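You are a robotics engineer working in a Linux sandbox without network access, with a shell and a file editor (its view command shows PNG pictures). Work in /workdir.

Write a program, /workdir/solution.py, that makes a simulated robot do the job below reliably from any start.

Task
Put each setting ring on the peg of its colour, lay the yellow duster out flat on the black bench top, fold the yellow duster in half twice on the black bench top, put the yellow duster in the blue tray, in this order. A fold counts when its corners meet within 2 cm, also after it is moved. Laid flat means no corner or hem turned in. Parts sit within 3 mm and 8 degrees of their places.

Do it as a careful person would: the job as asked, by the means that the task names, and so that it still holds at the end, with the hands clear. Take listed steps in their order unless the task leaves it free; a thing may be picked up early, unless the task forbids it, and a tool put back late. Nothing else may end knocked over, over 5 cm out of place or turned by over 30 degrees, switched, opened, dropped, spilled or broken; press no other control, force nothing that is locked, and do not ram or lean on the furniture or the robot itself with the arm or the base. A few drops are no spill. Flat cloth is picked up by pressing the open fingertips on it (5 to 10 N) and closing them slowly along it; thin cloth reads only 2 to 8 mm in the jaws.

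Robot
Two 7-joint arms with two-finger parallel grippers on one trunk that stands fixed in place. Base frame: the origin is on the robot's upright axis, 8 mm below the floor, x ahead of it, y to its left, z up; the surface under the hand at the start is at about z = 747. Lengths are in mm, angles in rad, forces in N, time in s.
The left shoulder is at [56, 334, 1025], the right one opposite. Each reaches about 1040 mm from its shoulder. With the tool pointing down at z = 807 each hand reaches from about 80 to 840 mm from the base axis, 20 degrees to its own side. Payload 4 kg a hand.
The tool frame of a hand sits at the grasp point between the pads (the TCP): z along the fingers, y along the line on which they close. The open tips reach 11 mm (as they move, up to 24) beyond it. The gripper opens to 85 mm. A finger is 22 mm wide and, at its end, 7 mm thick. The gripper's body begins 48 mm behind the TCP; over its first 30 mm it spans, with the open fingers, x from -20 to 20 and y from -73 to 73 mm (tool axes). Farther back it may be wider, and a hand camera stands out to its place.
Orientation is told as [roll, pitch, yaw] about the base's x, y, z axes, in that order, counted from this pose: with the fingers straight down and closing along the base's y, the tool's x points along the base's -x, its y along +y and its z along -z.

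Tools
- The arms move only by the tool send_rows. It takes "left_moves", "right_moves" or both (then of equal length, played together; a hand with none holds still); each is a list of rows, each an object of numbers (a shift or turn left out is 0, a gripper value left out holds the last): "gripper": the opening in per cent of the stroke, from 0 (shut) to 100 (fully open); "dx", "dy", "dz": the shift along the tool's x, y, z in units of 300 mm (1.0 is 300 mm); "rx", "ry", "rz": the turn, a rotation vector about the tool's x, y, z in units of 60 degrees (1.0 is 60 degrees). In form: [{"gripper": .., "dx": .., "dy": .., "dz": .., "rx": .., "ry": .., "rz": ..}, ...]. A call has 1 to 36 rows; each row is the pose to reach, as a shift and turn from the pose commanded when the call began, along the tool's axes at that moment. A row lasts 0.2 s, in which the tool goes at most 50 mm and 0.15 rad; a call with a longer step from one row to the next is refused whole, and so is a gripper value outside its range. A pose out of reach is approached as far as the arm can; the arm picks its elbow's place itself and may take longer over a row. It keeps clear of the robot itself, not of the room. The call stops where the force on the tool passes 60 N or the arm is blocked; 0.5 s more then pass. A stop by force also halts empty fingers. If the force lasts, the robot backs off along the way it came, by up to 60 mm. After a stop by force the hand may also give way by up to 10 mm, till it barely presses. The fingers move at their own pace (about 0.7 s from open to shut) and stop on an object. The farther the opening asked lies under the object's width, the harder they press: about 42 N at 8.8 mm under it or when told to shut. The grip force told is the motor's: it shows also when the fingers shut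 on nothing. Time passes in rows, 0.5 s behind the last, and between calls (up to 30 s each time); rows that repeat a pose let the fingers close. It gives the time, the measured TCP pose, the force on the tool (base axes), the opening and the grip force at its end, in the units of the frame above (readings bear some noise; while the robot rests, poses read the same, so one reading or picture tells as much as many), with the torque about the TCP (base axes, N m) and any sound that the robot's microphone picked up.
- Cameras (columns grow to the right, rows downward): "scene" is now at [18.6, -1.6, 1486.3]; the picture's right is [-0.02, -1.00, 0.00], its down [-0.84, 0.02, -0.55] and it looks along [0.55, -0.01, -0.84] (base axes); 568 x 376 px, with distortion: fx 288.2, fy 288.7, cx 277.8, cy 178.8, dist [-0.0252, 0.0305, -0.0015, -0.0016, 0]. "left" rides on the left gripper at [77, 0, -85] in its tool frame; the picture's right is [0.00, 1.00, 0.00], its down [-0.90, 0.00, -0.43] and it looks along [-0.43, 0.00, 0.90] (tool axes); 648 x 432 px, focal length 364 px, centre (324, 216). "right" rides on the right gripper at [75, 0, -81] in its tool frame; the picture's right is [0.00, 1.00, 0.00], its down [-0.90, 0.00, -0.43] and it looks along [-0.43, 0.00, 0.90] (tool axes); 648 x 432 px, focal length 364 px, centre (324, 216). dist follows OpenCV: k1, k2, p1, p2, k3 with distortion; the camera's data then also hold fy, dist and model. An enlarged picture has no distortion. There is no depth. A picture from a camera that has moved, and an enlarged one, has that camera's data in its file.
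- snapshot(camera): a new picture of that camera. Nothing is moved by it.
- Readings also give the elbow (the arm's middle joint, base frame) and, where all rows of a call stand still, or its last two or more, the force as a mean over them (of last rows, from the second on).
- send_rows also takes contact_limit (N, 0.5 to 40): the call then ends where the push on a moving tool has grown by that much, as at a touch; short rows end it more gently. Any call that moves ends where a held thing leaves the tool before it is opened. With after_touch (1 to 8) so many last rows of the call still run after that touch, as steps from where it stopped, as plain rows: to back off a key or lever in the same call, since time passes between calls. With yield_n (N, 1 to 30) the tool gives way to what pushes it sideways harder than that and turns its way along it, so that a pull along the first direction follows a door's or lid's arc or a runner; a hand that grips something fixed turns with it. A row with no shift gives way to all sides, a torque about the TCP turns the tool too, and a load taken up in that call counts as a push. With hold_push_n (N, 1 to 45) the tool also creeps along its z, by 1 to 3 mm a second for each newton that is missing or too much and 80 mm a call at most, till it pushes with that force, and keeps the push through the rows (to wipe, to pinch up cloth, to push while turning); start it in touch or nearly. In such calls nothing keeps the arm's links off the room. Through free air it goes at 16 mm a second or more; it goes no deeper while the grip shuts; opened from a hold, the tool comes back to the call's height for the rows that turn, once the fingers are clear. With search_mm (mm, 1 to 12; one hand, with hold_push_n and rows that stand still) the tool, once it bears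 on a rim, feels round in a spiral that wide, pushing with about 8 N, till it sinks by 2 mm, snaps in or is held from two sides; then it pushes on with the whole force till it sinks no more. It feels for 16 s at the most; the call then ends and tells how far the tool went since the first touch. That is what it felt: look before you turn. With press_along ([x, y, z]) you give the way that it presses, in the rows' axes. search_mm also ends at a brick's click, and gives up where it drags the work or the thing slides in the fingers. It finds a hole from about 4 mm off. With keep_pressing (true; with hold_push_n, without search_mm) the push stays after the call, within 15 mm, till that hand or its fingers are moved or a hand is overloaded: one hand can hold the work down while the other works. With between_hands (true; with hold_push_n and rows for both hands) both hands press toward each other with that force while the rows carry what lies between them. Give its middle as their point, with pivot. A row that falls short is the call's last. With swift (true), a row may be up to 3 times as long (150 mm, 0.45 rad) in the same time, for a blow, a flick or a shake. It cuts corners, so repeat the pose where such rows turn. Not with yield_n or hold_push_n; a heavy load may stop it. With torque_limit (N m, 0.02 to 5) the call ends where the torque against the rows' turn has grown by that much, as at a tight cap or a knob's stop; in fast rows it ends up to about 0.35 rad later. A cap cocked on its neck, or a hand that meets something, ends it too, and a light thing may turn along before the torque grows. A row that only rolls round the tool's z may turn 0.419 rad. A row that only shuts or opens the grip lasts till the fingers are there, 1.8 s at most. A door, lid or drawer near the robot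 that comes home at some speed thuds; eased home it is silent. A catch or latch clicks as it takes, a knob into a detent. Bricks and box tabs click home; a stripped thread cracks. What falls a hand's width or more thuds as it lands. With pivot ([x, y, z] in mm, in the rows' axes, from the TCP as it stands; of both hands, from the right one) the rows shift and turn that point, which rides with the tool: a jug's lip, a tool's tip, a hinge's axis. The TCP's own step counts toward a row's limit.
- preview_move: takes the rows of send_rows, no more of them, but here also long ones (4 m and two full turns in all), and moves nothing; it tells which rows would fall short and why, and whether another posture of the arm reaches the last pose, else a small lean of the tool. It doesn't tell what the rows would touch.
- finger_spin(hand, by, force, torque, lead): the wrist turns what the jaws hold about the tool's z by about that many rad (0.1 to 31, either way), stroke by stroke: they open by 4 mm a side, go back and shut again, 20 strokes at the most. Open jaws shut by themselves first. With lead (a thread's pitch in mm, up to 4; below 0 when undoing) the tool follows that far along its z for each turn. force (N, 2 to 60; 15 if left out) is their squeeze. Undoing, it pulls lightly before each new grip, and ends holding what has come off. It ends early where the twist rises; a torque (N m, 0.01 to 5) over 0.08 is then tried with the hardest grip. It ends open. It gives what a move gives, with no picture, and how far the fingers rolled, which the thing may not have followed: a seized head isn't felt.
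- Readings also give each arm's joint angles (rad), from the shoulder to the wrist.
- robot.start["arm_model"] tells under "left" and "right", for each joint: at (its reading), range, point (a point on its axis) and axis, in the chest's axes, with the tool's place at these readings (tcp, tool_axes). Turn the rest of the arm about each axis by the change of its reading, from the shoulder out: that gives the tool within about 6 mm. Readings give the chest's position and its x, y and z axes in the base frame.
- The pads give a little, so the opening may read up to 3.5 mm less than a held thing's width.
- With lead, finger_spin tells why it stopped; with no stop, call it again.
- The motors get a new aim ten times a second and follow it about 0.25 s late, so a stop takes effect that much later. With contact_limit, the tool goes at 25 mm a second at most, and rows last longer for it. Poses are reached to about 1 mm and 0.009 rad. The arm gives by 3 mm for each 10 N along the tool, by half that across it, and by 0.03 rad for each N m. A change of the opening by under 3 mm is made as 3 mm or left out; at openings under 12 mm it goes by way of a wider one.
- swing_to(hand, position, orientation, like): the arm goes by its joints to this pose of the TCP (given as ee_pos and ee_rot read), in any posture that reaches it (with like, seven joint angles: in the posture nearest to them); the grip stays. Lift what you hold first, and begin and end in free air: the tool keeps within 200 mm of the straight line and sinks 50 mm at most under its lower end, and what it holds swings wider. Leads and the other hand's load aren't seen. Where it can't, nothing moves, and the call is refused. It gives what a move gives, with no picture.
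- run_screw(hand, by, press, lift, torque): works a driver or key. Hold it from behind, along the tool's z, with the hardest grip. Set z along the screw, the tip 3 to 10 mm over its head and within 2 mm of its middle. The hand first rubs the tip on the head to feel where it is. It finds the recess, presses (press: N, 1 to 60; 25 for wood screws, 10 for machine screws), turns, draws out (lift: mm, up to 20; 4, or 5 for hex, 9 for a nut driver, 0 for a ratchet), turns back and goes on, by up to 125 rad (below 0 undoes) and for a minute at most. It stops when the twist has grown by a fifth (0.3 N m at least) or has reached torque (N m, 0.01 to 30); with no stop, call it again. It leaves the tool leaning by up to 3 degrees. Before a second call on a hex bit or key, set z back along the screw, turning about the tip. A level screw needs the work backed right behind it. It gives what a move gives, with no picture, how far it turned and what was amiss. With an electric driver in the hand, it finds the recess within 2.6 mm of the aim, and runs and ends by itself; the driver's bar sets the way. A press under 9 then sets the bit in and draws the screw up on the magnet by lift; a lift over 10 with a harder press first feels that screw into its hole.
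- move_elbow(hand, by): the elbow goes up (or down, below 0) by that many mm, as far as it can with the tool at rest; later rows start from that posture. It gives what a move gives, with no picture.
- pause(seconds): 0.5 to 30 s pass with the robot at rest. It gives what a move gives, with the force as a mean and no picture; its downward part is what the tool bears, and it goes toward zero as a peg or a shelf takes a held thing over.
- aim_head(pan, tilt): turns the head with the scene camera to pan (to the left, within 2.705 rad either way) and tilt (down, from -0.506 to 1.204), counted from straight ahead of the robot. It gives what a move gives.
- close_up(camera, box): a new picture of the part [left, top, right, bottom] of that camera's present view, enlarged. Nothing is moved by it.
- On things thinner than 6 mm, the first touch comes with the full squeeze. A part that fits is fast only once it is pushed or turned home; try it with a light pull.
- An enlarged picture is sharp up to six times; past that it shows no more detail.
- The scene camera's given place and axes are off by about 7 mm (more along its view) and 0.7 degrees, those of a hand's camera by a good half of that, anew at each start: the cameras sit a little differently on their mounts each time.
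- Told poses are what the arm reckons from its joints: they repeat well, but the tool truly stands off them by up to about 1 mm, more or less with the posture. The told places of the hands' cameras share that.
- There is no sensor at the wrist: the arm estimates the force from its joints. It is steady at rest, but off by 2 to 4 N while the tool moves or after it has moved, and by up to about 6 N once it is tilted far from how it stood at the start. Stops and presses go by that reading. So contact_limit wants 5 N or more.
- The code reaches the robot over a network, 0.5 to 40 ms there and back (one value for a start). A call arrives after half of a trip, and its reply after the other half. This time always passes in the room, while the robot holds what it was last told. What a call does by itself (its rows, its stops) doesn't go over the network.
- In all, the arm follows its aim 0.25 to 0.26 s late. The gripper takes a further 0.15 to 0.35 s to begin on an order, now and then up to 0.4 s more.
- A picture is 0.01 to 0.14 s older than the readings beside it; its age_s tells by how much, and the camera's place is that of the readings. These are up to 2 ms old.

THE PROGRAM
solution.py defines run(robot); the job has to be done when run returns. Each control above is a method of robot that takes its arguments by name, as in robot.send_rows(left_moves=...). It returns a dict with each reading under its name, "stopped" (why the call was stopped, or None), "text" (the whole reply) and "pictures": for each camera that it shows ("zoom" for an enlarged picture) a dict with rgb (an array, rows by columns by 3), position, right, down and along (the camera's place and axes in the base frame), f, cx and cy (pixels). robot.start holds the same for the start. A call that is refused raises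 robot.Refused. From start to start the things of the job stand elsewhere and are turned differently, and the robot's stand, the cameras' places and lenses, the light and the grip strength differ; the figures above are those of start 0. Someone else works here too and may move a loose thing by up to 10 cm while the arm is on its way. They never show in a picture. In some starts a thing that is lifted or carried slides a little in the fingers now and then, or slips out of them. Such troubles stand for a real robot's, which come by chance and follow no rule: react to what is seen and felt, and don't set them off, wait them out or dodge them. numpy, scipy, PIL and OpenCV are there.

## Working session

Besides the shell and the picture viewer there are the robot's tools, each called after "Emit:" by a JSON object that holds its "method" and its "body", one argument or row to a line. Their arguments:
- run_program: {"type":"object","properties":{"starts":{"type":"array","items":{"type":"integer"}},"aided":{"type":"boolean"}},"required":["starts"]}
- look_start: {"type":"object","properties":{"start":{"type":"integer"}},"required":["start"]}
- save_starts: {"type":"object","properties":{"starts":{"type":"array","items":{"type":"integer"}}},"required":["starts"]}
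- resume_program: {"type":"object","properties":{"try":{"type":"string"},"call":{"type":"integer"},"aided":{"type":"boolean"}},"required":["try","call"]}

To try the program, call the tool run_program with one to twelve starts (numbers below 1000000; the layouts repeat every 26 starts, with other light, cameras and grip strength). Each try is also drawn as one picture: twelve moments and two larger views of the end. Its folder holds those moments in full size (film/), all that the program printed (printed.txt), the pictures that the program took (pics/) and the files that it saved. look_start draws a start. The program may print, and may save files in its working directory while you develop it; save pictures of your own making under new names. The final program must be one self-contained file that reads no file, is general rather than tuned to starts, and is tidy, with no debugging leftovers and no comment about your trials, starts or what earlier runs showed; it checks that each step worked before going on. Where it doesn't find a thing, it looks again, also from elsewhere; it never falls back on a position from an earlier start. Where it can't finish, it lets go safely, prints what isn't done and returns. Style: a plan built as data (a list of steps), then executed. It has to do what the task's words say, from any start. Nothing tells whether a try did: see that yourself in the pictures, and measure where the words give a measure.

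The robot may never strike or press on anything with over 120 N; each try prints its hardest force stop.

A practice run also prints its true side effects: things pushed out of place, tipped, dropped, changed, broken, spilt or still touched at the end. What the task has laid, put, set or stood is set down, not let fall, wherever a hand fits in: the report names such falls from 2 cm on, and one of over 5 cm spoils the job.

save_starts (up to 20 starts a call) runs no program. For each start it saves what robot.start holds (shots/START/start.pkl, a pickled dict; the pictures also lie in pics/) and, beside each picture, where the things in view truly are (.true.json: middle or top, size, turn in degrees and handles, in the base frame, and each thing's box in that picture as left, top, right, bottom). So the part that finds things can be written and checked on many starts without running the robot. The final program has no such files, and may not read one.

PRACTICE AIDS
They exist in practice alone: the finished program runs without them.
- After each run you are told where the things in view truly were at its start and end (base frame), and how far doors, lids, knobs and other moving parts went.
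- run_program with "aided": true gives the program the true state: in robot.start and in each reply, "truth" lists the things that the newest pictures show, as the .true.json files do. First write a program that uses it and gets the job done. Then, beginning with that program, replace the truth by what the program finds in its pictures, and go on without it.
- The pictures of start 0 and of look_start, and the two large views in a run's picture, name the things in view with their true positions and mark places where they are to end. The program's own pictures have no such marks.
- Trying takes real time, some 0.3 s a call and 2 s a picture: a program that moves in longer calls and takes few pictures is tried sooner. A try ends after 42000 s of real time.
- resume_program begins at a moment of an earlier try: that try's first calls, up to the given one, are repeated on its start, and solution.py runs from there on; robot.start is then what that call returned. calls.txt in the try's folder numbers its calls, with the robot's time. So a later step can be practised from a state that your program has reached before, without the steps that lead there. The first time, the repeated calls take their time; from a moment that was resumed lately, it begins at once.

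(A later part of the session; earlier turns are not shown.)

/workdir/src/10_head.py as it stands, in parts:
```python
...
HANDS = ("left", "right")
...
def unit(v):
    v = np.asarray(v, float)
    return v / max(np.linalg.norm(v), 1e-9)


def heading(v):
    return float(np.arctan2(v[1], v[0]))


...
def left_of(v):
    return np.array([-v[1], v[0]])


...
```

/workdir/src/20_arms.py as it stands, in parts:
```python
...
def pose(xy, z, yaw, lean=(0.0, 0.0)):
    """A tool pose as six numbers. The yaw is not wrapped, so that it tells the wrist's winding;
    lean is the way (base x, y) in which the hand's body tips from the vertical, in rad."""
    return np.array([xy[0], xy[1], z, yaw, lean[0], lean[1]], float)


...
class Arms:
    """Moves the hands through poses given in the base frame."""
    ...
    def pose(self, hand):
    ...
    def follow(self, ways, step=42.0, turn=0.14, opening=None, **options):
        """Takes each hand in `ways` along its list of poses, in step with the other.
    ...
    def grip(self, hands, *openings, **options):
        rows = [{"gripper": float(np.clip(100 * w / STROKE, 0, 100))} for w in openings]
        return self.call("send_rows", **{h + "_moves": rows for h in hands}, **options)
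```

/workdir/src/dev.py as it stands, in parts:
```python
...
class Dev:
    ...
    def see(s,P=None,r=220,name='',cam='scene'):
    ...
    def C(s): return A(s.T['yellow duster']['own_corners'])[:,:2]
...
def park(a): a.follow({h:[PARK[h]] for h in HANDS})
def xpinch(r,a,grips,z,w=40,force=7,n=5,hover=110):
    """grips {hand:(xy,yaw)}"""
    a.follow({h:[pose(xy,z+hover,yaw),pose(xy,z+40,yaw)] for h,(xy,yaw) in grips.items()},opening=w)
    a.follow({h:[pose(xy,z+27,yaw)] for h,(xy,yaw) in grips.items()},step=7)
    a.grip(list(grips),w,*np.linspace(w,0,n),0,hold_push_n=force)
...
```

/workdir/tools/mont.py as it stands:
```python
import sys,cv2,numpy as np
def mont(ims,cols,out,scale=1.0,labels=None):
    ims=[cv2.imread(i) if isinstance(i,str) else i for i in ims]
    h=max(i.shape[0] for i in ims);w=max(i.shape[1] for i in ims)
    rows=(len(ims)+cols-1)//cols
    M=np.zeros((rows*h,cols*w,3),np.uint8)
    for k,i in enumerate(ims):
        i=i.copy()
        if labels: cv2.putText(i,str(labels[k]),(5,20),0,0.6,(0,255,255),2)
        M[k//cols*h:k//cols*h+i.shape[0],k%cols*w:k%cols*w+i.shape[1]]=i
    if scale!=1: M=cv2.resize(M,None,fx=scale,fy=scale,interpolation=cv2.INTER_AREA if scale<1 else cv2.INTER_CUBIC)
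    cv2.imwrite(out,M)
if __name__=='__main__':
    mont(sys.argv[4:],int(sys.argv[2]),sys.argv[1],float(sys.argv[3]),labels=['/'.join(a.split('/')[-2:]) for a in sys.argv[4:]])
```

Emit:
{"method": "resume_program", "body": {
  "try": "011_start3",
  "call": 41,
  "aided": true
}}

```text
start 3: the program ran to its end; ended at 106 s after 17 calls; force stops 0; side effects: none; picture: runs/017_start3/film.png
truly, at the start (base frame, mm): wooden peg stand middle [649.0, 282.0, 751.0], turned 119.0 degrees; white-banded setting ring middle [493.0, 508.0, 739.0], turned 89.0 degrees; blue-banded setting ring middle [476.0, 345.0, 739.0], turned 65.0 degrees; green-banded setting ring middle [618.0, 474.0, 739.0], turned 40.0 degrees; red-banded setting ring middle [414.0, 344.0, 739.0], turned 134.0 degrees; yellow duster middle [741.0, -23.0, 754.0], its own corners [[682.0, 19.0, 733.0], [662.0, -119.0, 733.0], [776.0, 4.0, 793.0], [758.0, 110.0, 733.0]], 20% lying open; black bench top top [639.0, 21.0, 732.0], turned -92.0 degrees; tray top [576.0, -284.0, 736.0], turned -91.0 degrees; blue tray middle [576.0, -284.0, 745.0], turned -91.0 degrees
truly, at the end (base frame, mm): wooden peg stand middle [649.0, 282.0, 751.0], turned 119.0 degrees; white-banded setting ring middle [493.0, 508.0, 739.0], turned 89.0 degrees; blue-banded setting ring middle [476.0, 345.0, 739.0], turned 65.0 degrees; green-banded setting ring middle [618.0, 474.0, 739.0], turned 40.0 degrees; red-banded setting ring middle [414.0, 344.0, 739.0], turned 134.0 degrees; yellow duster middle [497.0, 8.0, 737.0], its own corners [[339.0, 39.0, 733.0], [575.0, -121.0, 746.0], [626.0, -142.0, 739.0], [579.0, 201.0, 733.0]], 57% lying open; black bench top top [639.0, 21.0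, 732.0], turned -92.0 degrees; tray top [576.0, -284.0, 736.0], turned -91.0 degrees; blue tray middle [576.0, -284.0, 745.0], turned -91.0 degrees
   duster  [[250, 212, 733], [257, -139, 733], [605, -133, 740], [597, 210, 733]] open 1.0 top 742.0 
>> 2 send_ 13 3s t87.7 | l [272.9, 188.7, 760.2] y-135 F[0.8, 0.2, -0.1] w29.6 e207 j-1.2 | r [281.3, -115.7, 760.0] y135 F[1.4, 0.8, -0.2] w29.6 e-128 j-0.9
>> 3 send_ 3 3s t88.8 | l [273.3, 188.4, 757.0] y-135 F[-0.6, 0.49, 3.05] w29.6 e205 j-1.2 | r [280.5, -115.3, 757.2] y135 F[1.75, -0.11, 4.49] w30.0 e-127 j-0.9
>> 4 send_ 9 12s t91.5 | l [282.3, 179.2, 757.3] y-135 F[-0.2, 2.4, 5.8] w0.0 e199 j-1.2 | r [289.8, -106.5, 757.8] y135 F[-1.2, -1.4, 9.8] w2.1 e-123 j-0.9
   duster  [[275, 187, 733], [275, -120, 733], [601, -134, 740], [595, 208, 733]] open 0.95 top 747.0 
   duster  [[275, 187, 733], [275, -120, 733], [601, -134, 740], [595, 208, 733]] open 0.95 top 747.0 
>> 7 send_ 19 19s t95.9 | l [566.4, 178.9, 770.2] y-45 F[-0.6, 0.1, 1.1] w0.0 e155 j-2.2 | r [572.7, -101.4, 769.5] y45 F[0.3, 0.2, 0.6] w2.1 e-58 j-2.2
   duster  [[340, 38, 733], [562, -89, 735], [627, -139, 739], [573, 203, 733]] open 0.57 top 761.0 
   duster  [[340, 38, 733], [562, -89, 735], [627, -139, 739], [573, 203, 733]] open 0.57 top 761.0 
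>> 10 send_ 1 6s t97.3 | l [566.6, 179.2, 770.2] y-45 F[-1.12, 1.12, 0.02] w30.0 e155 j-2.2 | r [572.6, -101.1, 769.4] y45 F[0.3, 0.26, 0.51] w30.0 e-58 j-2.2
   duster  [[339, 38, 733], [554, -100, 737], [627, -138, 739], [573, 203, 733]] open 0.57 top 761.0 
>> 11 send_ 2 4s t98.3 | l [565.6, 179.9, 816.4] y-45 F[0.7, 1.4, 0.7] w30.0 e161 j-2.3 | r [572.4, -102.0, 817.2] y45 F[0.1, -0.5, 0.0] w30.0 e-67 j-2.2
   duster  [[339, 38, 733], [565, -103, 736], [627, -138, 739], [573, 203, 733]] open 0.57 top 761.0 
   duster  [[339, 38, 733], [565, -103, 736], [627, -138, 739], [573, 203, 733]] open 0.57 top 761.0 
>> 14 send_ 3 2s t99.5 | l [534.6, 148.1, 770.9] y-45 F[0.7, -0.1, 1.1] w0.0 e134 j-2.3 | r [540.3, -71.1, 770.3] y45 F[0.6, 0.4, 1.1] w0.0 e-40 j-2.2
>> 15 send_ 11 8s t102.2 | l [596.8, 210.6, 796.2] y-45 F[-1.0, -0.1, -0.5] w0.0 e176 j-2.2 | r [602.2, -131.8, 796.2] y45 F[0.3, 0.5, 0.1] w0.0 e-82 j-2.2
>> 16 send_ 17 4s t106.3 | l [330.7, 400.2, 1030.9] y180 F[0.9, 0.4, -0.1] w0.0 e336 j0.2 | r [330.0, -400.3, 1029.7] y-180 F[0.8, -0.1, -0.9] w0.0 e-350 j0.2
   duster fold [[339, 39, 733], [575, -121, 746], [626, -142, 739], [579, 201, 733]] open 0.57 top 761.0
```

```bash
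cd /workdir; python3 tools/mont.py tmp/a.png 4 0.6 runs/016*/v*.png runs/017*/v*.png
```

```text
(no output)
```

View /workdir/tmp/a.png

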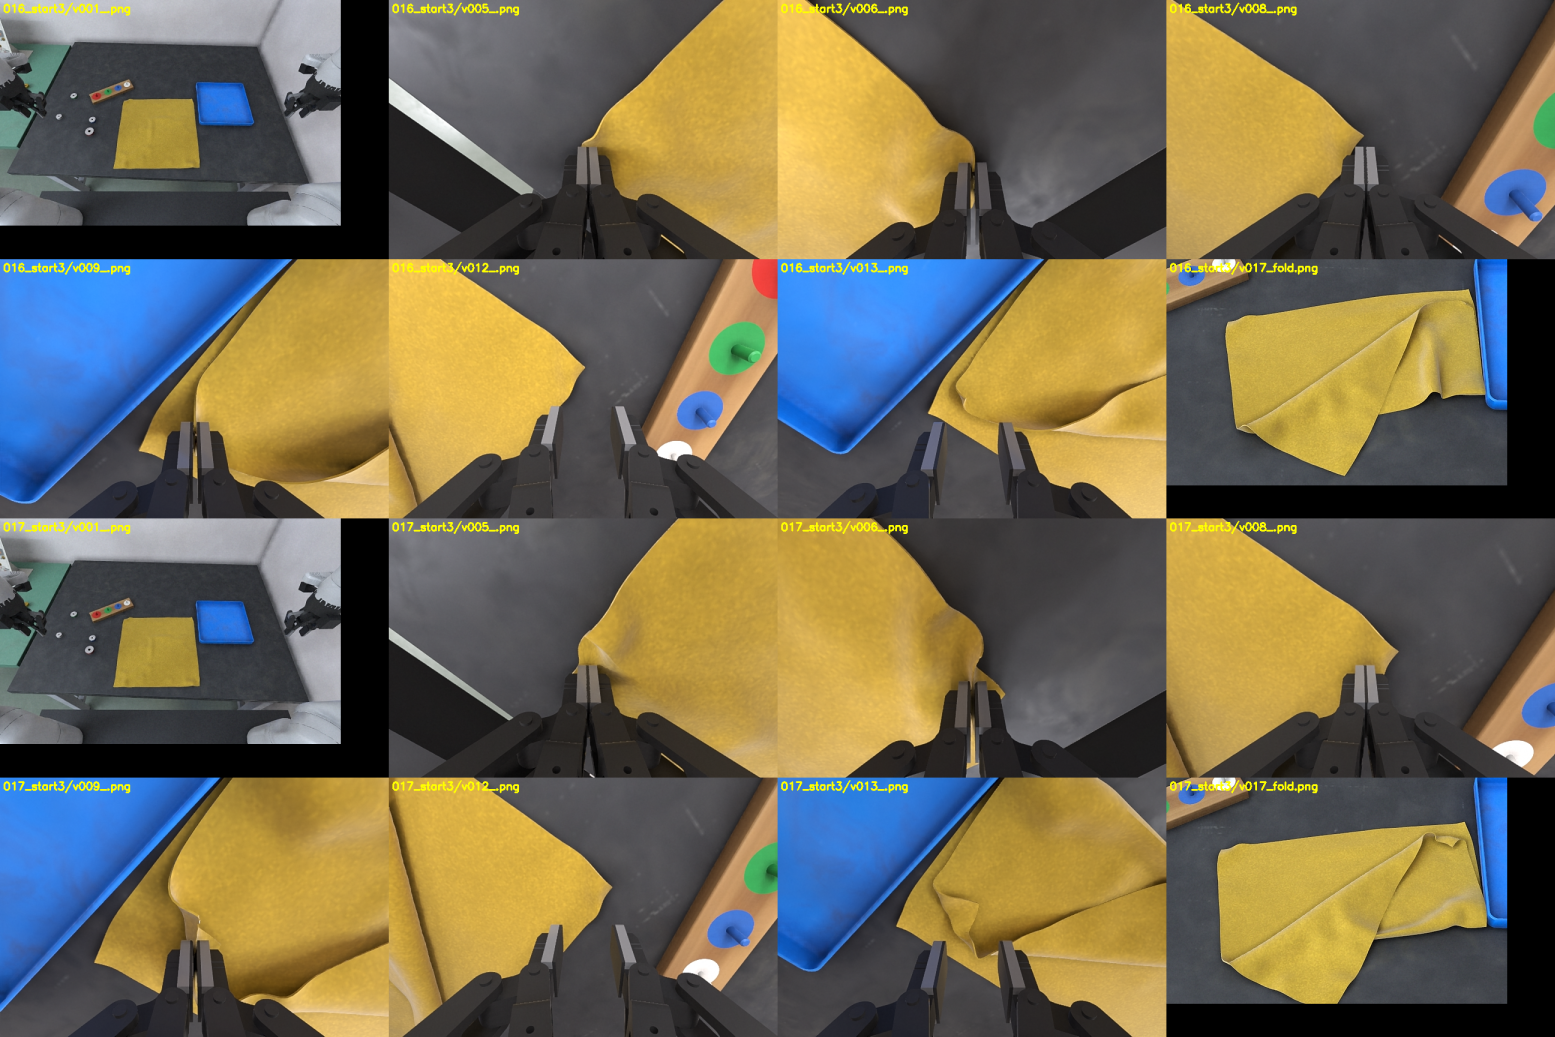

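```bash
cd /workdir; ls; ls src tools runs shots; cat src/10_head.py src/20_arms.py src/dev.py; cat tools/exp.sh tools/last.sh tools/mont.py
```

```text
__pycache__
pics
runs
shots
solution.py
src
start0
tmp
tools
runs:
002_start0
003_start0
004_start0
005_start0
006_start3
007_start3
008_start3
009_start3
010_start3
011_start3
012_start3
013_start3
014_start3
015_start3
016_start3
017_start3

shots:
0
1
10
11
12
13
14
15
2
3
4
5
6
7
8
9

src:
10_head.py
20_arms.py
base0.py
dev.py

tools:
exp.sh
last.sh
mont.py
import itertools
from collections import namedtuple

import cv2
import numpy as np
from scipy import ndimage
from scipy.optimize import least_squares
from scipy.spatial.transform import Rotation

HANDS = ("left", "right")
SHOULDER = {"left": np.array([60.0, 330.0]), "right": np.array([60.0, -330.0])}
FINGERS_DOWN = np.diag([-1.0, 1.0, -1.0])
UP = np.array([0.0, 0.0, 1.0])
STROKE = 85.0
TIP = 24.5


class Setback(Exception):
    """A step did not come off; it may be tried again."""


def unit(v):
    v = np.asarray(v, float)
    return v / max(np.linalg.norm(v), 1e-9)


def heading(v):
    return float(np.arctan2(v[1], v[0]))


def toward(angle):
    return np.array([np.cos(angle), np.sin(angle)])


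def left_of(v):
    return np.array([-v[1], v[0]])


def wrap(angle):
    return (angle + np.pi) % (2 * np.pi) - np.pi


def dist(a, b):
    return float(np.linalg.norm(np.asarray(a, float) - np.asarray(b, float)))


# ---------------------------------------------------------------------------------------------
# Moving the arms
# ---------------------------------------------------------------------------------------------

def pose(xy, z, yaw, lean=(0.0, 0.0)):
    """A tool pose as six numbers. The yaw is not wrapped, so that it tells the wrist's winding;
    lean is the way (base x, y) in which the hand's body tips from the vertical, in rad."""
    return np.array([xy[0], xy[1], z, yaw, lean[0], lean[1]], float)


def axes_of(p):
    tip_over = Rotation.from_rotvec([-p[5], p[4], 0.0])
    return (tip_over * Rotation.from_euler("z", p[3])).as_matrix() @ FINGERS_DOWN


def shifted(p, dxy=(0.0, 0.0), dz=0.0):
    return p + np.array([dxy[0], dxy[1], dz, 0.0, 0.0, 0.0])


def easy_yaw(hand, xy):
    """The yaw at which the wrist is in the middle of its range."""
    return np.pi + heading(np.asarray(xy)[:2] - SHOULDER[hand])


def wound(hand, xy, yaw):
    """The same yaw, counted so that it lies in the wrist's range."""
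    middle = easy_yaw(hand, xy)
    return middle + wrap(yaw - middle)


class Arms:
    """Moves the hands through poses given in the base frame."""

    def __init__(self, robot):
        self.robot = robot
        self.state = robot.start

    def call(self, control, **arguments):
        try:
            self.state = getattr(self.robot, control)(**arguments)
        except self.robot.Refused as refusal:
            raise Setback(f"{control} was refused: {refusal}")
        return self.state

    def position(self, hand):
        return np.array(self.state[hand + "_ee_pos"], float)

    def axes(self, hand):
        return Rotation.from_euler("xyz", self.state[hand + "_ee_rot"]).as_matrix() @ FINGERS_DOWN

    def width(self, hand):
        return self.state[hand + "_width"]

    def force(self, hand):
        return np.array(self.state.get(hand + "_mean force", self.state[hand + "_contact_force"]))

    def pose(self, hand):
        place, axes = self.position(hand), self.axes(hand)
        back = -axes[:, 2]
        lean = unit(back[:2]) * np.arccos(np.clip(back[2], -1, 1))
        upright = Rotation.from_rotvec([lean[1], -lean[0], 0.0]).as_matrix() @ axes
        roll = self.state[hand + "_joint angles"][6]
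        rough = easy_yaw(hand, place) + (roll if hand == "right" else -roll)
        return pose(place, place[2], rough + wrap(heading(-upright[:, 0]) - rough), lean)

    def row(self, hand, target, opening):
        axes = self.axes(hand)
        shift = axes.T @ (target[:3] - self.position(hand)) / 300
        turn = Rotation.from_matrix(axes.T @ axes_of(target)).as_rotvec() / (np.pi / 3)
        row = dict(zip(("dx", "dy", "dz", "rx", "ry", "rz"), map(float, [*shift, *turn])))
        if opening is not None:
            row["gripper"] = float(np.clip(100 * opening / STROKE, 0, 100))
        return row

    def follow(self, ways, step=42.0, turn=0.14, opening=None, **options):
        """Takes each hand in `ways` along its list of poses, in step with the other.
        Returns why the motion was stopped, or None."""
        hands = list(ways)
        knots = np.array([[self.pose(h), *ways[h]] for h in hands]).transpose(1, 0, 2)
        track = []
        for a, b in zip(knots, knots[1:]):
            rows = max(np.linalg.norm((b - a)[:, :3], axis=1).max() / step,
                       np.linalg.norm((b - a)[:, 3:], axis=1).max() / turn, 1)
            track.extend(np.linspace(a, b, int(np.ceil(rows)) + 1)[1:])
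        for first in range(0, len(track), 36):
            part = track[first:first + 36]
            moves = {h + "_moves": [self.row(h, p[i], opening) for p in part]
                     for i, h in enumerate(hands)}
            stopped = self.call("send_rows", **moves, **options)["stopped"]
            if stopped and "contact_limit" in options:
                return stopped
            if stopped:
                raise Setback(stopped)
            for i, h in enumerate(hands):
                miss = self.pose(h) - part[-1][i]
                if np.linalg.norm(miss[:3]) > 18 or np.linalg.norm(miss[3:]) > 0.1:
                    raise Setback(f"the {h} hand fell short of its pose")
            if first + 36 < len(track):
                rest = {h: [p[i] for p in track[first + 36:]] for i, h in enumerate(hands)}
                return self.follow(rest, step * 1.01, turn * 1.01, opening, **options)
        return None

    def move(self, hand, *poses, **options):
        return self.follow({hand: poses}, **options)

    def settle(self, targets, within=0.4):
        """Corrects the small errors that a move leaves."""
        for _ in range(3):
            off = {h: [p] for h, p in targets.items() if dist(self.position(h), p[:3]) > within}
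            if not off:
                return
            self.follow(off)

    def rise(self, hands, by, **options):
        return self.follow({h: [shifted(self.pose(h), dz=by)] for h in hands}, **options)

    def grip(self, hands, *openings, **options):
        rows = [{"gripper": float(np.clip(100 * w / STROKE, 0, 100))} for w in openings]
        return self.call("send_rows", **{h + "_moves": rows for h in hands}, **options)


# ---- development harness (not part of the final program) ----
import time, pickle
A=np.array; rad=np.radians
np.set_printoptions(precision=1,suppress=True,linewidth=200)
class Dev:
    def __init__(s,robot,verbose=True):
        s._r=robot; s.Refused=robot.Refused; s.n=0; s.start=robot.start; s.T={}; s.v=verbose; s.log=open('log.txt','w'); s.cam=None; s.t0=time.time()
        if 'left_ee_pos' not in s.start: s.start=s.pause(seconds=0.5)
        s.note(s.start)
    def note(s,o):
        for x in o.get('truth',[]): s.T[x['name']]=x
    def say(s,*a):
        print(*a,file=s.log,flush=True)
        if s.v: print(*a)
    def __getattr__(s,name):
        def f(**k):
            t=time.time()
            try: o=getattr(s._r,name)(**k)
            except s._r.Refused as e:
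                s.say('>> REFUSED',name,e); raise
            s.n+=1; s.note(o)
            if 'left_ee_pos' in o:
                ex=[l for l in o['text'].split('\n') if not l.startswith(('t:','left_','right_','chest','head pan','left joints','right joints'))]
                nr=len(k.get('left_moves',k.get('right_moves',[])))
                s.say('>>',s.n,name[:5],nr,f"{time.time()-t:.0f}s t{o['t']}",*[f"| {h[0]} {o[h+'_ee_pos']} y{np.degrees(o[h+'_ee_rot'][2]):.0f} F{o.get(h+'_mean force',o[h+'_contact_force'])} w{o[h+'_width']} e{o[h+'_elbow'][1]:.0f} j{o[h+'_joint angles'][6]:.1f}" for h in HANDS if h+'_moves' in k or k.get('hand')==h or name=='pause'],*[e[:160] for e in ex])
            else: print('>>',s.n,name,k if name!='preview_move' else '',file=s.log,flush=True)
            return o
        return f
    def see(s,P=None,r=220,name='',cam='scene'):
        if P is None or s.cam is None or cam!='scene':
            o=s.snapshot(camera=cam); c=o['pictures'][cam]
            if cam=='scene': s.cam=c
        else: c=s.cam
        if P is not None:
            d=A(P,float)-c['position']; z=d@c['along']; u=c['cx']+c['f']*(d@c['right'])/z; v=c['cy']+c['f']*(d@c['down'])/z
            H,W=c['rgb'].shape[:2]; h=min(r*c['f']/z,H/2); w=min(h*1.5,W/2); u=np.clip(u,w,W-w); v=np.clip(v,h,H-h)
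            o=s.close_up(camera=cam,box=[int(u-w),int(v-h),int(u+w),int(v+h)]); c=o['pictures']['zoom']
        cv2.imwrite(f'v{s.n:03d}_{name}.png',c['rgb'][:,:,::-1]); s.tell(name); return c
    def tell(s,name=''):
        d=s.T.get('yellow duster')
        if d: s.say('   duster',name,A(d['own_corners']).astype(int).tolist(),'open',d['lies_open'],'top',d['top_z'],{k:v for k,v in d.items() if k not in('name','centre','corners','own_corners','lies_open','top_z')} or '')
    @property
    def C(s): return A(s.T['yellow duster']['own_corners'])[:,:2]
    @property
    def z(s): return s.T['black bench top']['top'][2]
PARK={'left':pose((330,400),1030,np.pi),'right':pose((330,-400),1030,np.pi)}
def home(a):
    for h in HANDS:
        a.call('swing_to',hand=h,position=list(PARK[h][:3]),orientation=[0,0,float(np.pi)],like=[-0.25,0.15,0,1.9,0,1.1,0])
def park(a): a.follow({h:[PARK[h]] for h in HANDS})
def xpinch(r,a,grips,z,w=40,force=7,n=5,hover=110):
    """grips {hand:(xy,yaw)}"""
    a.follow({h:[pose(xy,z+hover,yaw),pose(xy,z+40,yaw)] for h,(xy,yaw) in grips.items()},opening=w)
    a.follow({h:[pose(xy,z+27,yaw)] for h,(xy,yaw) in grips.items()},step=7)
    a.grip(list(grips),w,*np.linspace(w,0,n),0,hold_push_n=force)
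def ypinch(r,a,G,z,reach,w,force=6,n=6,hover=110,shut=0):
    """G {hand:(tip xy, outward heading, yaw)}; inner pad stays `reach` from the tip"""
    mid={h:c-toward(o)*(reach-w/2) for h,(c,o,y) in G.items()}
    a.follow({h:[pose(mid[h],z+hover,G[h][2]),pose(mid[h],z+45,G[h][2]),pose(mid[h],z+33,G[h][2]),pose(mid[h],z+28,G[h][2])] for h in G},opening=w)
    a.grip(list(G),w,w,w,hold_push_n=force)
    mv={}
    for h,(c,o,y) in G.items():
        d=a.axes(h).T@np.r_[-toward(o),0]; s=np.sign(d[1])
        ws=list(np.linspace(w,shut,n+1)[1:])+[shut]*3
        sh=[0,0]+[(w-max(x,2))/2 for x in ws[:-2]]
        mv[h+'_moves']=[{'gripper':float(x/.85),'dy':float(s*y/300)} for x,y in zip(ws,sh)]
    a.call('send_rows',**mv)
#!/bin/bash
# solution.py = library + harness + experiment on stdin
cd /workdir; cat src/[0-8]*.py src/dev.py - > solution.py; python3 -m py_compile solution.py
#!/bin/bash
# montage of the v*.png of the newest (or given) run
cd /workdir; D=${3:-$(ls -d runs/* | sort -V | tail -1)}; echo $D
python3 tools/mont.py tmp/a.png ${1:-3} ${2:-0.8} $D/v*.png
import sys,cv2,numpy as np
def mont(ims,cols,out,scale=1.0,labels=None):
    ims=[cv2.imread(i) if isinstance(i,str) else i for i in ims]
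    h=max(i.shape[0] for i in ims);w=max(i.shape[1] for i in ims)
    rows=(len(ims)+cols-1)//cols
    M=np.zeros((rows*h,cols*w,3),np.uint8)
    for k,i in enumerate(ims):
        i=i.copy()
        if labels: cv2.putText(i,str(labels[k]),(5,20),0,0.6,(0,255,255),2)
        M[k//cols*h:k//cols*h+i.shape[0],k%cols*w:k%cols*w+i.shape[1]]=i
    if scale!=1: M=cv2.resize(M,None,fx=scale,fy=scale,interpolation=cv2.INTER_AREA if scale<1 else cv2.INTER_CUBIC)
    cv2.imwrite(out,M)
if __name__=='__main__':
    mont(sys.argv[4:],int(sys.argv[2]),sys.argv[1],float(sys.argv[3]),labels=['/'.join(a.split('/')[-2:]) for a in sys.argv[4:]])
```

View /workdir/start0/pics/000_scene.png

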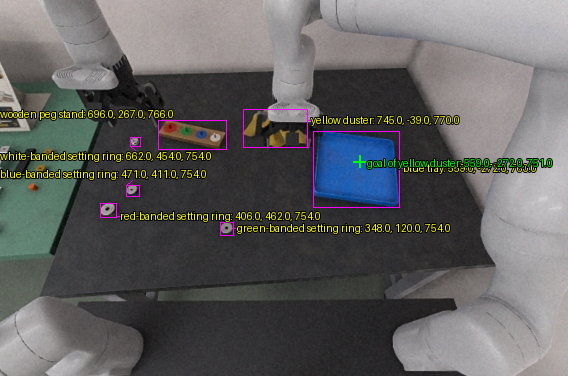

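```bash
cd /workdir; ls runs/013_start3 runs/014_start3 runs/015_start3 runs/016_start3; sed -n '/^def run/,$p' solution.py; tools/last.sh 3 0.7 runs/013_start3
```

```text
runs/013_start3:
calls.txt
film
film.png
log.txt
pics
printed.txt
solution.py
v003_fold.png
v004_.png
v005_.png
v007_.png
v008_.png
v011_fold.png

runs/014_start3:
calls.txt
film
film.png
log.txt
pics
printed.txt
solution.py
v002_c.png
v004_c.png
v007_c.png
v011_c.png
v014_c.png
v018_c.png
v021_c.png
v023_c.png

runs/015_start3:
calls.txt
film
film.png
log.txt
pics
printed.txt
solution.py
v005_c.png
v011_c.png
v017_c.png

runs/016_start3:
calls.txt
film
film.png
log.txt
pics
printed.txt
solution.py
v001_.png
v005_.png
v006_.png
v008_.png
v009_.png
v012_.png
v013_.png
v017_fold.png
def run(robot):
    r=Dev(robot); a=Arms(r); z=732; r.see(); C=r.C
    S={'left':1,'right':-1}
    G={'left':(C[0],rad(135),rad(225)),'right':(C[1],rad(225),rad(135))}
    ypinch(r,a,G,z,REACH,W)
    r.see(cam='left'); r.see(cam='right')
    p0={h:a.pose(h) for h in HANDS}
    T={'left':A([600,214.]),'right':A([606,-136.])}; out={h:toward(rad(45*S[h])) for h in HANDS}
    tgt={h:T[h]-out[h]*REACH for h in HANDS}
    def pair(pts,**kw):
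        return a.follow({h:[pose((p0[h][:2])*(1-f)+tgt[h]*f,z+24+hh,p0[h][3]+S[h]*rad(90)*min(f,1)) for f,hh in pts] for h in HANDS},**kw)
    pair([(.03,30),(.2,115),(.5,160),(.8,105),(.95,45),(1,16)],step=28)
    r.see(cam='left'); r.see(cam='right')
    a.grip(HANDS,30); r.tell()
    pair([(1.0,60)])
    r.see(cam='left'); r.see(cam='right')
    yw={h:a.pose(h)[3] for h in HANDS}
    def st(pts,**k): a.follow({h:[pose(T[h]+out[h]*d,z+24+hh,yw[h]) for d,hh in pts] for h in HANDS},**k)
    st([(-REACH-45,40),(-REACH-45,15)],opening=0); st([(-REACH-45,6),(-5,6),(-5,40)],step=14)
    park(a)
    r.see((520,40,z),150,'fold')
runs/013_start3
```

View /workdir/tmp/a.png

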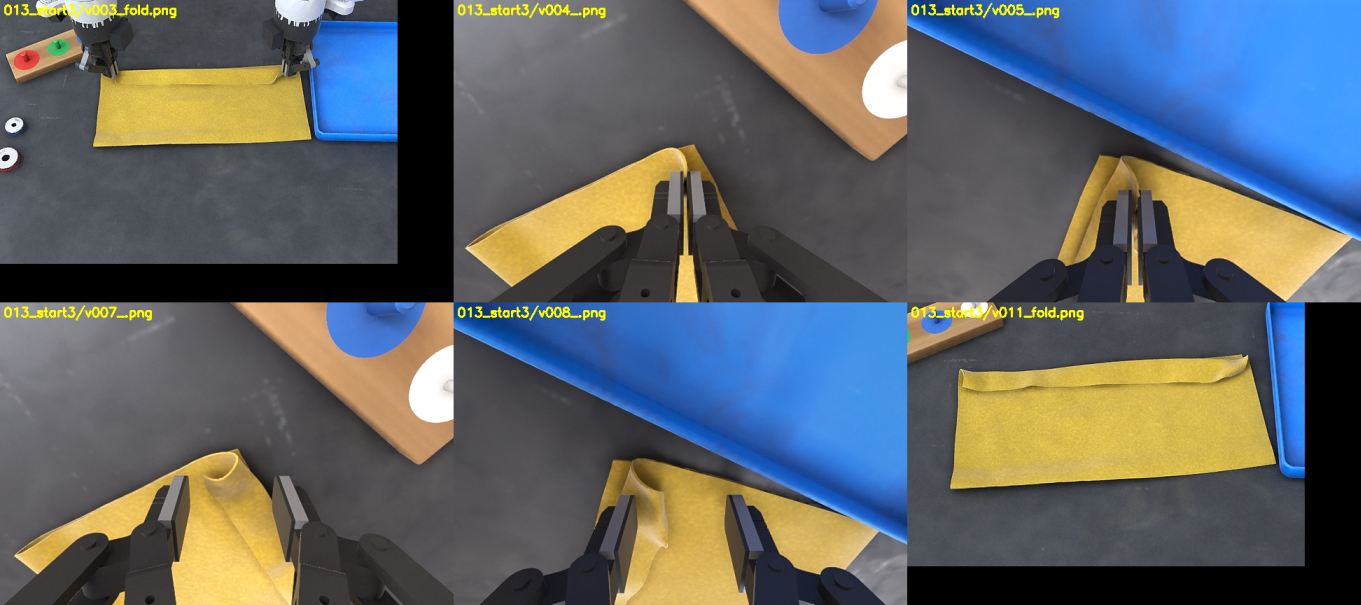

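```bash
cd /workdir; sed -n '/^def run/,$p' runs/013_start3/solution.py; cat runs/013_start3/printed.txt | cut -c1-260; python3 -c "
import pickle,json
print(json.dumps(json.load(open('shots/3/pics/000_scene.true.json')))[:2500])"; ls shots/3 shots/3/pics
```

```text
def run(robot):
    r=Dev(robot); a=Arms(r); z=732
    S={'left':1,'right':-1}
    p0={h:a.pose(h) for h in HANDS}
    tgt={'left':A([598,212.])+[-15,-19],'right':A([605,-137.])+[-15,19]}
    def pair(pts,**kw):
        return a.follow({h:[pose((p0[h][:2]-[0,S[h]*6])*(1-f)+tgt[h]*f,z+24+hh,p0[h][3]+S[h]*rad(TURN)*min(f,1),(rad(LEAN)*min(f,1),0)) for f,hh in pts] for h in HANDS},**kw)
    pair([(.03,30),(.2,115),(.5,160),(.8,105),(.95,45),(1,16)],step=28)
    r.see((480,40,z),220,'fold'); r.see(cam='left'); r.see(cam='right')
    a.grip(HANDS,44)
    r.see(cam='left'); r.see(cam='right')
    pair([(1.02,80)])
    park(a)
    r.see((520,40,z),150,'fold')
>> 1 send_ 19 17s t100.5 | l [581.5, 195.7, 770.6] y-114 F[0.6, 0.3, 0.9] w2.1 e325 j-1.7 | r [588.9, -120.1, 767.8] y116 F[0.8, 1.6, 0.6] w2.3 e-115 j-1.1
   duster fold [[580, 193, 747], [589, -122, 743], [614, -134, 735], [594, 210, 733]] open 0.46 top 755.0 
   duster  [[580, 193, 747], [589, -122, 743], [614, -134, 735], [594, 210, 733]] open 0.46 top 755.0 
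   duster  [[580, 193, 747], [589, -122, 743], [614, -134, 735], [594, 210, 733]] open 0.46 top 755.0 
>> 6 send_ 1 4s t101.9 | l [581.6, 195.9, 770.8] y-114 F[0.55, 1.42, 0.42] w44.3 e325 j-1.7 | r [589.1, -120.3, 767.9] y116 F[1.01, 1.09, 0.79] w44.3 e-115 j-1.1
   duster  [[570, 208, 746], [599, -117, 736], [629, -126, 735], [592, 209, 733]] open 0.46 top 754.0 
   duster  [[570, 208, 746], [599, -117, 736], [629, -126, 735], [592, 209, 733]] open 0.46 top 754.0 
>> 9 send_ 2 3s t103.6 | l [589.8, 193.2, 835.6] y-114 F[0.5, 1.4, 0.9] w44.3 e331 j-1.7 | r [595.6, -118.2, 834.7] y116 F[0.9, 0.4, -0.2] w44.3 e-126 j-1.1
>> 10 send_ 11 2s t106.7 | l [331.4, 400.5, 1031.6] y180 F[1.5, 1.0, 0.8] w44.3 e319 j0.3 | r [331.1, -401.2, 1030.8] y-180 F[0.0, 0.9, 1.4] w44.3 e-346 j0.2
   duster fold [[570, 208, 746], [598, -117, 736], [629, -126, 735], [592, 209, 733]] open 0.46 top 754.0 
{"time_s": 0.0, "things": [{"name": "wooden peg stand", "centre": [649.0, 282.0, 751.0], "size": [220.0, 64.0, 38.0], "yaw": 119.0, "tilt": 0, "foot_top_z": [732.0, 770.0], "box": [161, 109, 235, 149]}, {"name": "white-banded setting ring", "centre": [493.0, 508.0, 739.0], "size": [26.0, 26.0, 14.0], "yaw": 89.0, "tilt": 0, "foot_top_z": [732.0, 746.0], "box": [106, 162, 117, 172]}, {"name": "blue-banded setting ring", "centre": [476.0, 345.0, 739.0], "size": [30.0, 30.0, 14.0], "yaw": 65.0, "tilt": 0, "foot_top_z": [732.0, 746.0], "box": [159, 169, 172, 180]}, {"name": "green-banded setting ring", "centre": [618.0, 474.0, 739.0], "size": [32.0, 32.0, 14.0], "yaw": 40.0, "tilt": 0, "foot_top_z": [732.0, 746.0], "box": [130, 129, 142, 139]}, {"name": "red-banded setting ring", "centre": [414.0, 344.0, 739.0], "size": [38.0, 38.0, 14.0], "yaw": 134.0, "tilt": 0, "foot_top_z": [732.0, 746.0], "box":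 [152, 186, 169, 201]}, {"name": "yellow duster", "centre": [741.0, -23.0, 754.0], "corners": [[777.0, -115.0, 739.0], [760.0, 116.0, 745.0], [660.0, 32.0, 742.0], [662.0, -119.0, 733.0]], "top_z": 796.0, "own_corners": [[682.0, 19.0, 733.0], [662.0, -119.0, 733.0], [776.0, 4.0, 793.0], [758.0, 110.0, 733.0]], "lies_open": 0.2, "box": [255, 90, 327, 135]}, {"name": "black bench top", "top": [639.0, 21.0, 732.0], "size": [1190.0, 840.0], "yaw": -92.0}, {"name": "tray", "top": [576.0, -284.0, 736.0], "size": [244.0, 244.0], "yaw": -91.0}, {"name": "blue tray", "centre": [576.0, -284.0, 745.0], "size": [250.0, 250.0, 25.0], "yaw": -91.0, "tilt": 0, "foot_top_z": [732.0, 757.0], "box": [340, 119, 434, 196]}]}
shots/3:
pics
start.pkl

shots/3/pics:
000_left.json
000_left.png
000_left.true.json
000_right.json
000_right.png
000_right.true.json
000_scene.json
000_scene.png
000_scene.true.json
```

```bash
cd /workdir; for r in 014 015; do sed -n '/^def run/,$p' runs/${r}_start3/solution.py; cat runs/${r}_start3/printed.txt | grep -v '^>>' | cut -c1-130; done; python3 tools/mont.py tmp/a.png 4 0.6 runs/014_start3/v*.png runs/015_start3/v*.png
```

```text
def run(robot):
    r=Dev(robot); a=Arms(r); z=732
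    r.see((595,-125,z),60,'c')
    a.call('pause',seconds=8); r.see((595,-125,z),60,'c')
    c=A([605,-137.]); d=toward(rad(-45))
    a.move('right',pose(c-d*35,z+110,rad(225)),pose(c-d*35,z+60,rad(225)),opening=0)
    r.see((*c,z),40,'c',cam='right')
    a.move('right',pose(c-d*35,z+29,rad(225)),step=10)
    a.move('right',pose(c+d*5,z+29,rad(225)),step=10)
    r.see((*c,z),40,'c',cam='right')
    a.move('right',pose(c+d*5,z+60,rad(225)),pose(c-d*35,z+60,rad(225)))
    r.see((*c,z),40,'c',cam='right')
    a.move('right',pose(c-d*2,z+60,rad(225)),pose(c-d*2,z+30,rad(225)))
    a.grip(['right'],*[0]*10,hold_push_n=10)
    r.see((*c,z),40,'c',cam='right')
    a.move('right',pose(c-d*2,z+60,rad(225)),pose(c-d*35,z+60,rad(225)))
    r.see((*c,z),40,'c',cam='right')
    park(a); r.see((595,-125,z),60,'c')
   duster c [[616, 203, 741], [591, -119, 748], [600, -135, 735], [598, 211, 733]] open 0.5 top 748.0 
   duster c [[616, 203, 741], [591, -119, 748], [600, -135, 735], [598, 211, 733]] open 0.5 top 748.0 
   duster c [[616, 203, 741], [591, -119, 748], [600, -135, 735], [598, 211, 733]] open 0.5 top 748.0 
   duster c [[616, 203, 741], [615, -139, 736], [600, -135, 733], [598, 211, 733]] open 0.51 top 748.0 
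   duster c [[616, 203, 741], [607, -133, 752], [600, -135, 734], [598, 211, 733]] open 0.5 top 752.0 
   duster c [[616, 203, 741], [605, -129, 734], [602, -135, 733], [598, 211, 733]] open 0.51 top 748.0 
   duster c [[616, 203, 741], [601, -126, 744], [601, -136, 734], [598, 211, 733]] open 0.51 top 748.0 
   duster c [[616, 203, 741], [601, -126, 744], [601, -136, 734], [598, 211, 733]] open 0.51 top 748.0 
def run(robot):
    r=Dev(robot); a=Arms(r); z=732
    c=A([615,-139.]); d=toward(rad(-45))
    for F,n in ((8,5),(8,25),(25,15)):
        a.move('right',pose(c-d*13,z+29,rad(225)),step=10)
        a.grip(['right'],*[0]*n,hold_push_n=F); r.tell()
        a.move('right',pose(c-d*13,z+65,rad(225)),pose(c-d*40,z+65,rad(225)))
        r.see((*c,z),40,'c',cam='right')
        a.move('right',pose(c-d*40,z+29,rad(225)),step=15)
   duster  [[616, 203, 741], [616, -139, 733], [601, -135, 733], [598, 211, 733]] open 0.51 top 748.0 
   duster c [[616, 203, 741], [609, -134, 751], [600, -136, 734], [598, 211, 733]] open 0.5 top 751.0 
   duster  [[616, 203, 741], [616, -139, 733], [601, -136, 733], [598, 211, 733]] open 0.51 top 748.0 
   duster c [[616, 203, 741], [609, -134, 751], [600, -136, 734], [598, 211, 733]] open 0.5 top 751.0 
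   duster  [[616, 203, 741], [618, -138, 733], [603, -135, 732], [598, 211, 733]] open 0.51 top 748.0 
   duster c [[616, 203, 741], [611, -133, 750], [601, -136, 734], [598, 211, 733]] open 0.51 top 750.0 
```

View /workdir/tmp/a.png

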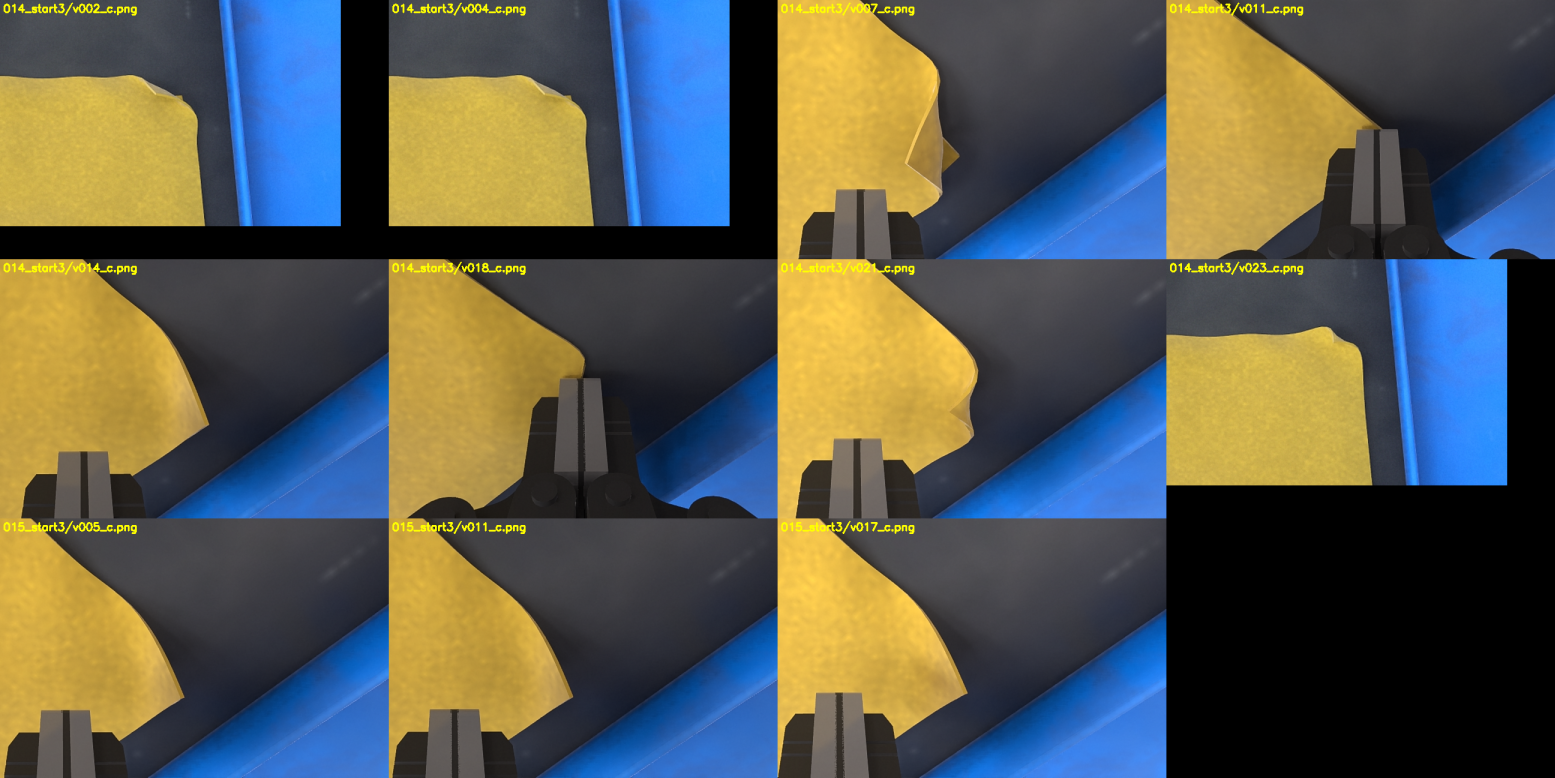

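```bash
cd /workdir; tools/exp.sh <<'E'
def run(robot):
    r=Dev(robot); a=Arms(r); z=732; r.see(); C=r.C
    L,R=(C[0]+C[3])/2,(C[1]+C[2])/2; u=unit(L-R); n=-left_of(u)
    G={'left':(L-u*50,heading(u)+np.pi),'right':(R+u*50,heading(u))}
    xpinch(r,a,G,z,w=40)
    r.see(cam='left'); r.see((450,40,z),220,'pinch')
    def pair(pts,**kw): return a.follow({h:[pose(G[h][0]+n*d,z+24+hh,G[h][1]) for d,hh in pts] for h in HANDS},**kw)
    pair([(0,60),(40,190),(160,190)],step=30)
    r.see((520,40,z+80),220,'hang')
    pair([(140,165),(0,25),(-15,15)],step=28)
    r.see((480,40,z),220,'laid'); r.see(cam='left')
    a.grip(HANDS,40); pair([(-15,70)])
    park(a); r.see((500,40,z),150,'fold')
E
```

```text
(no output)
```

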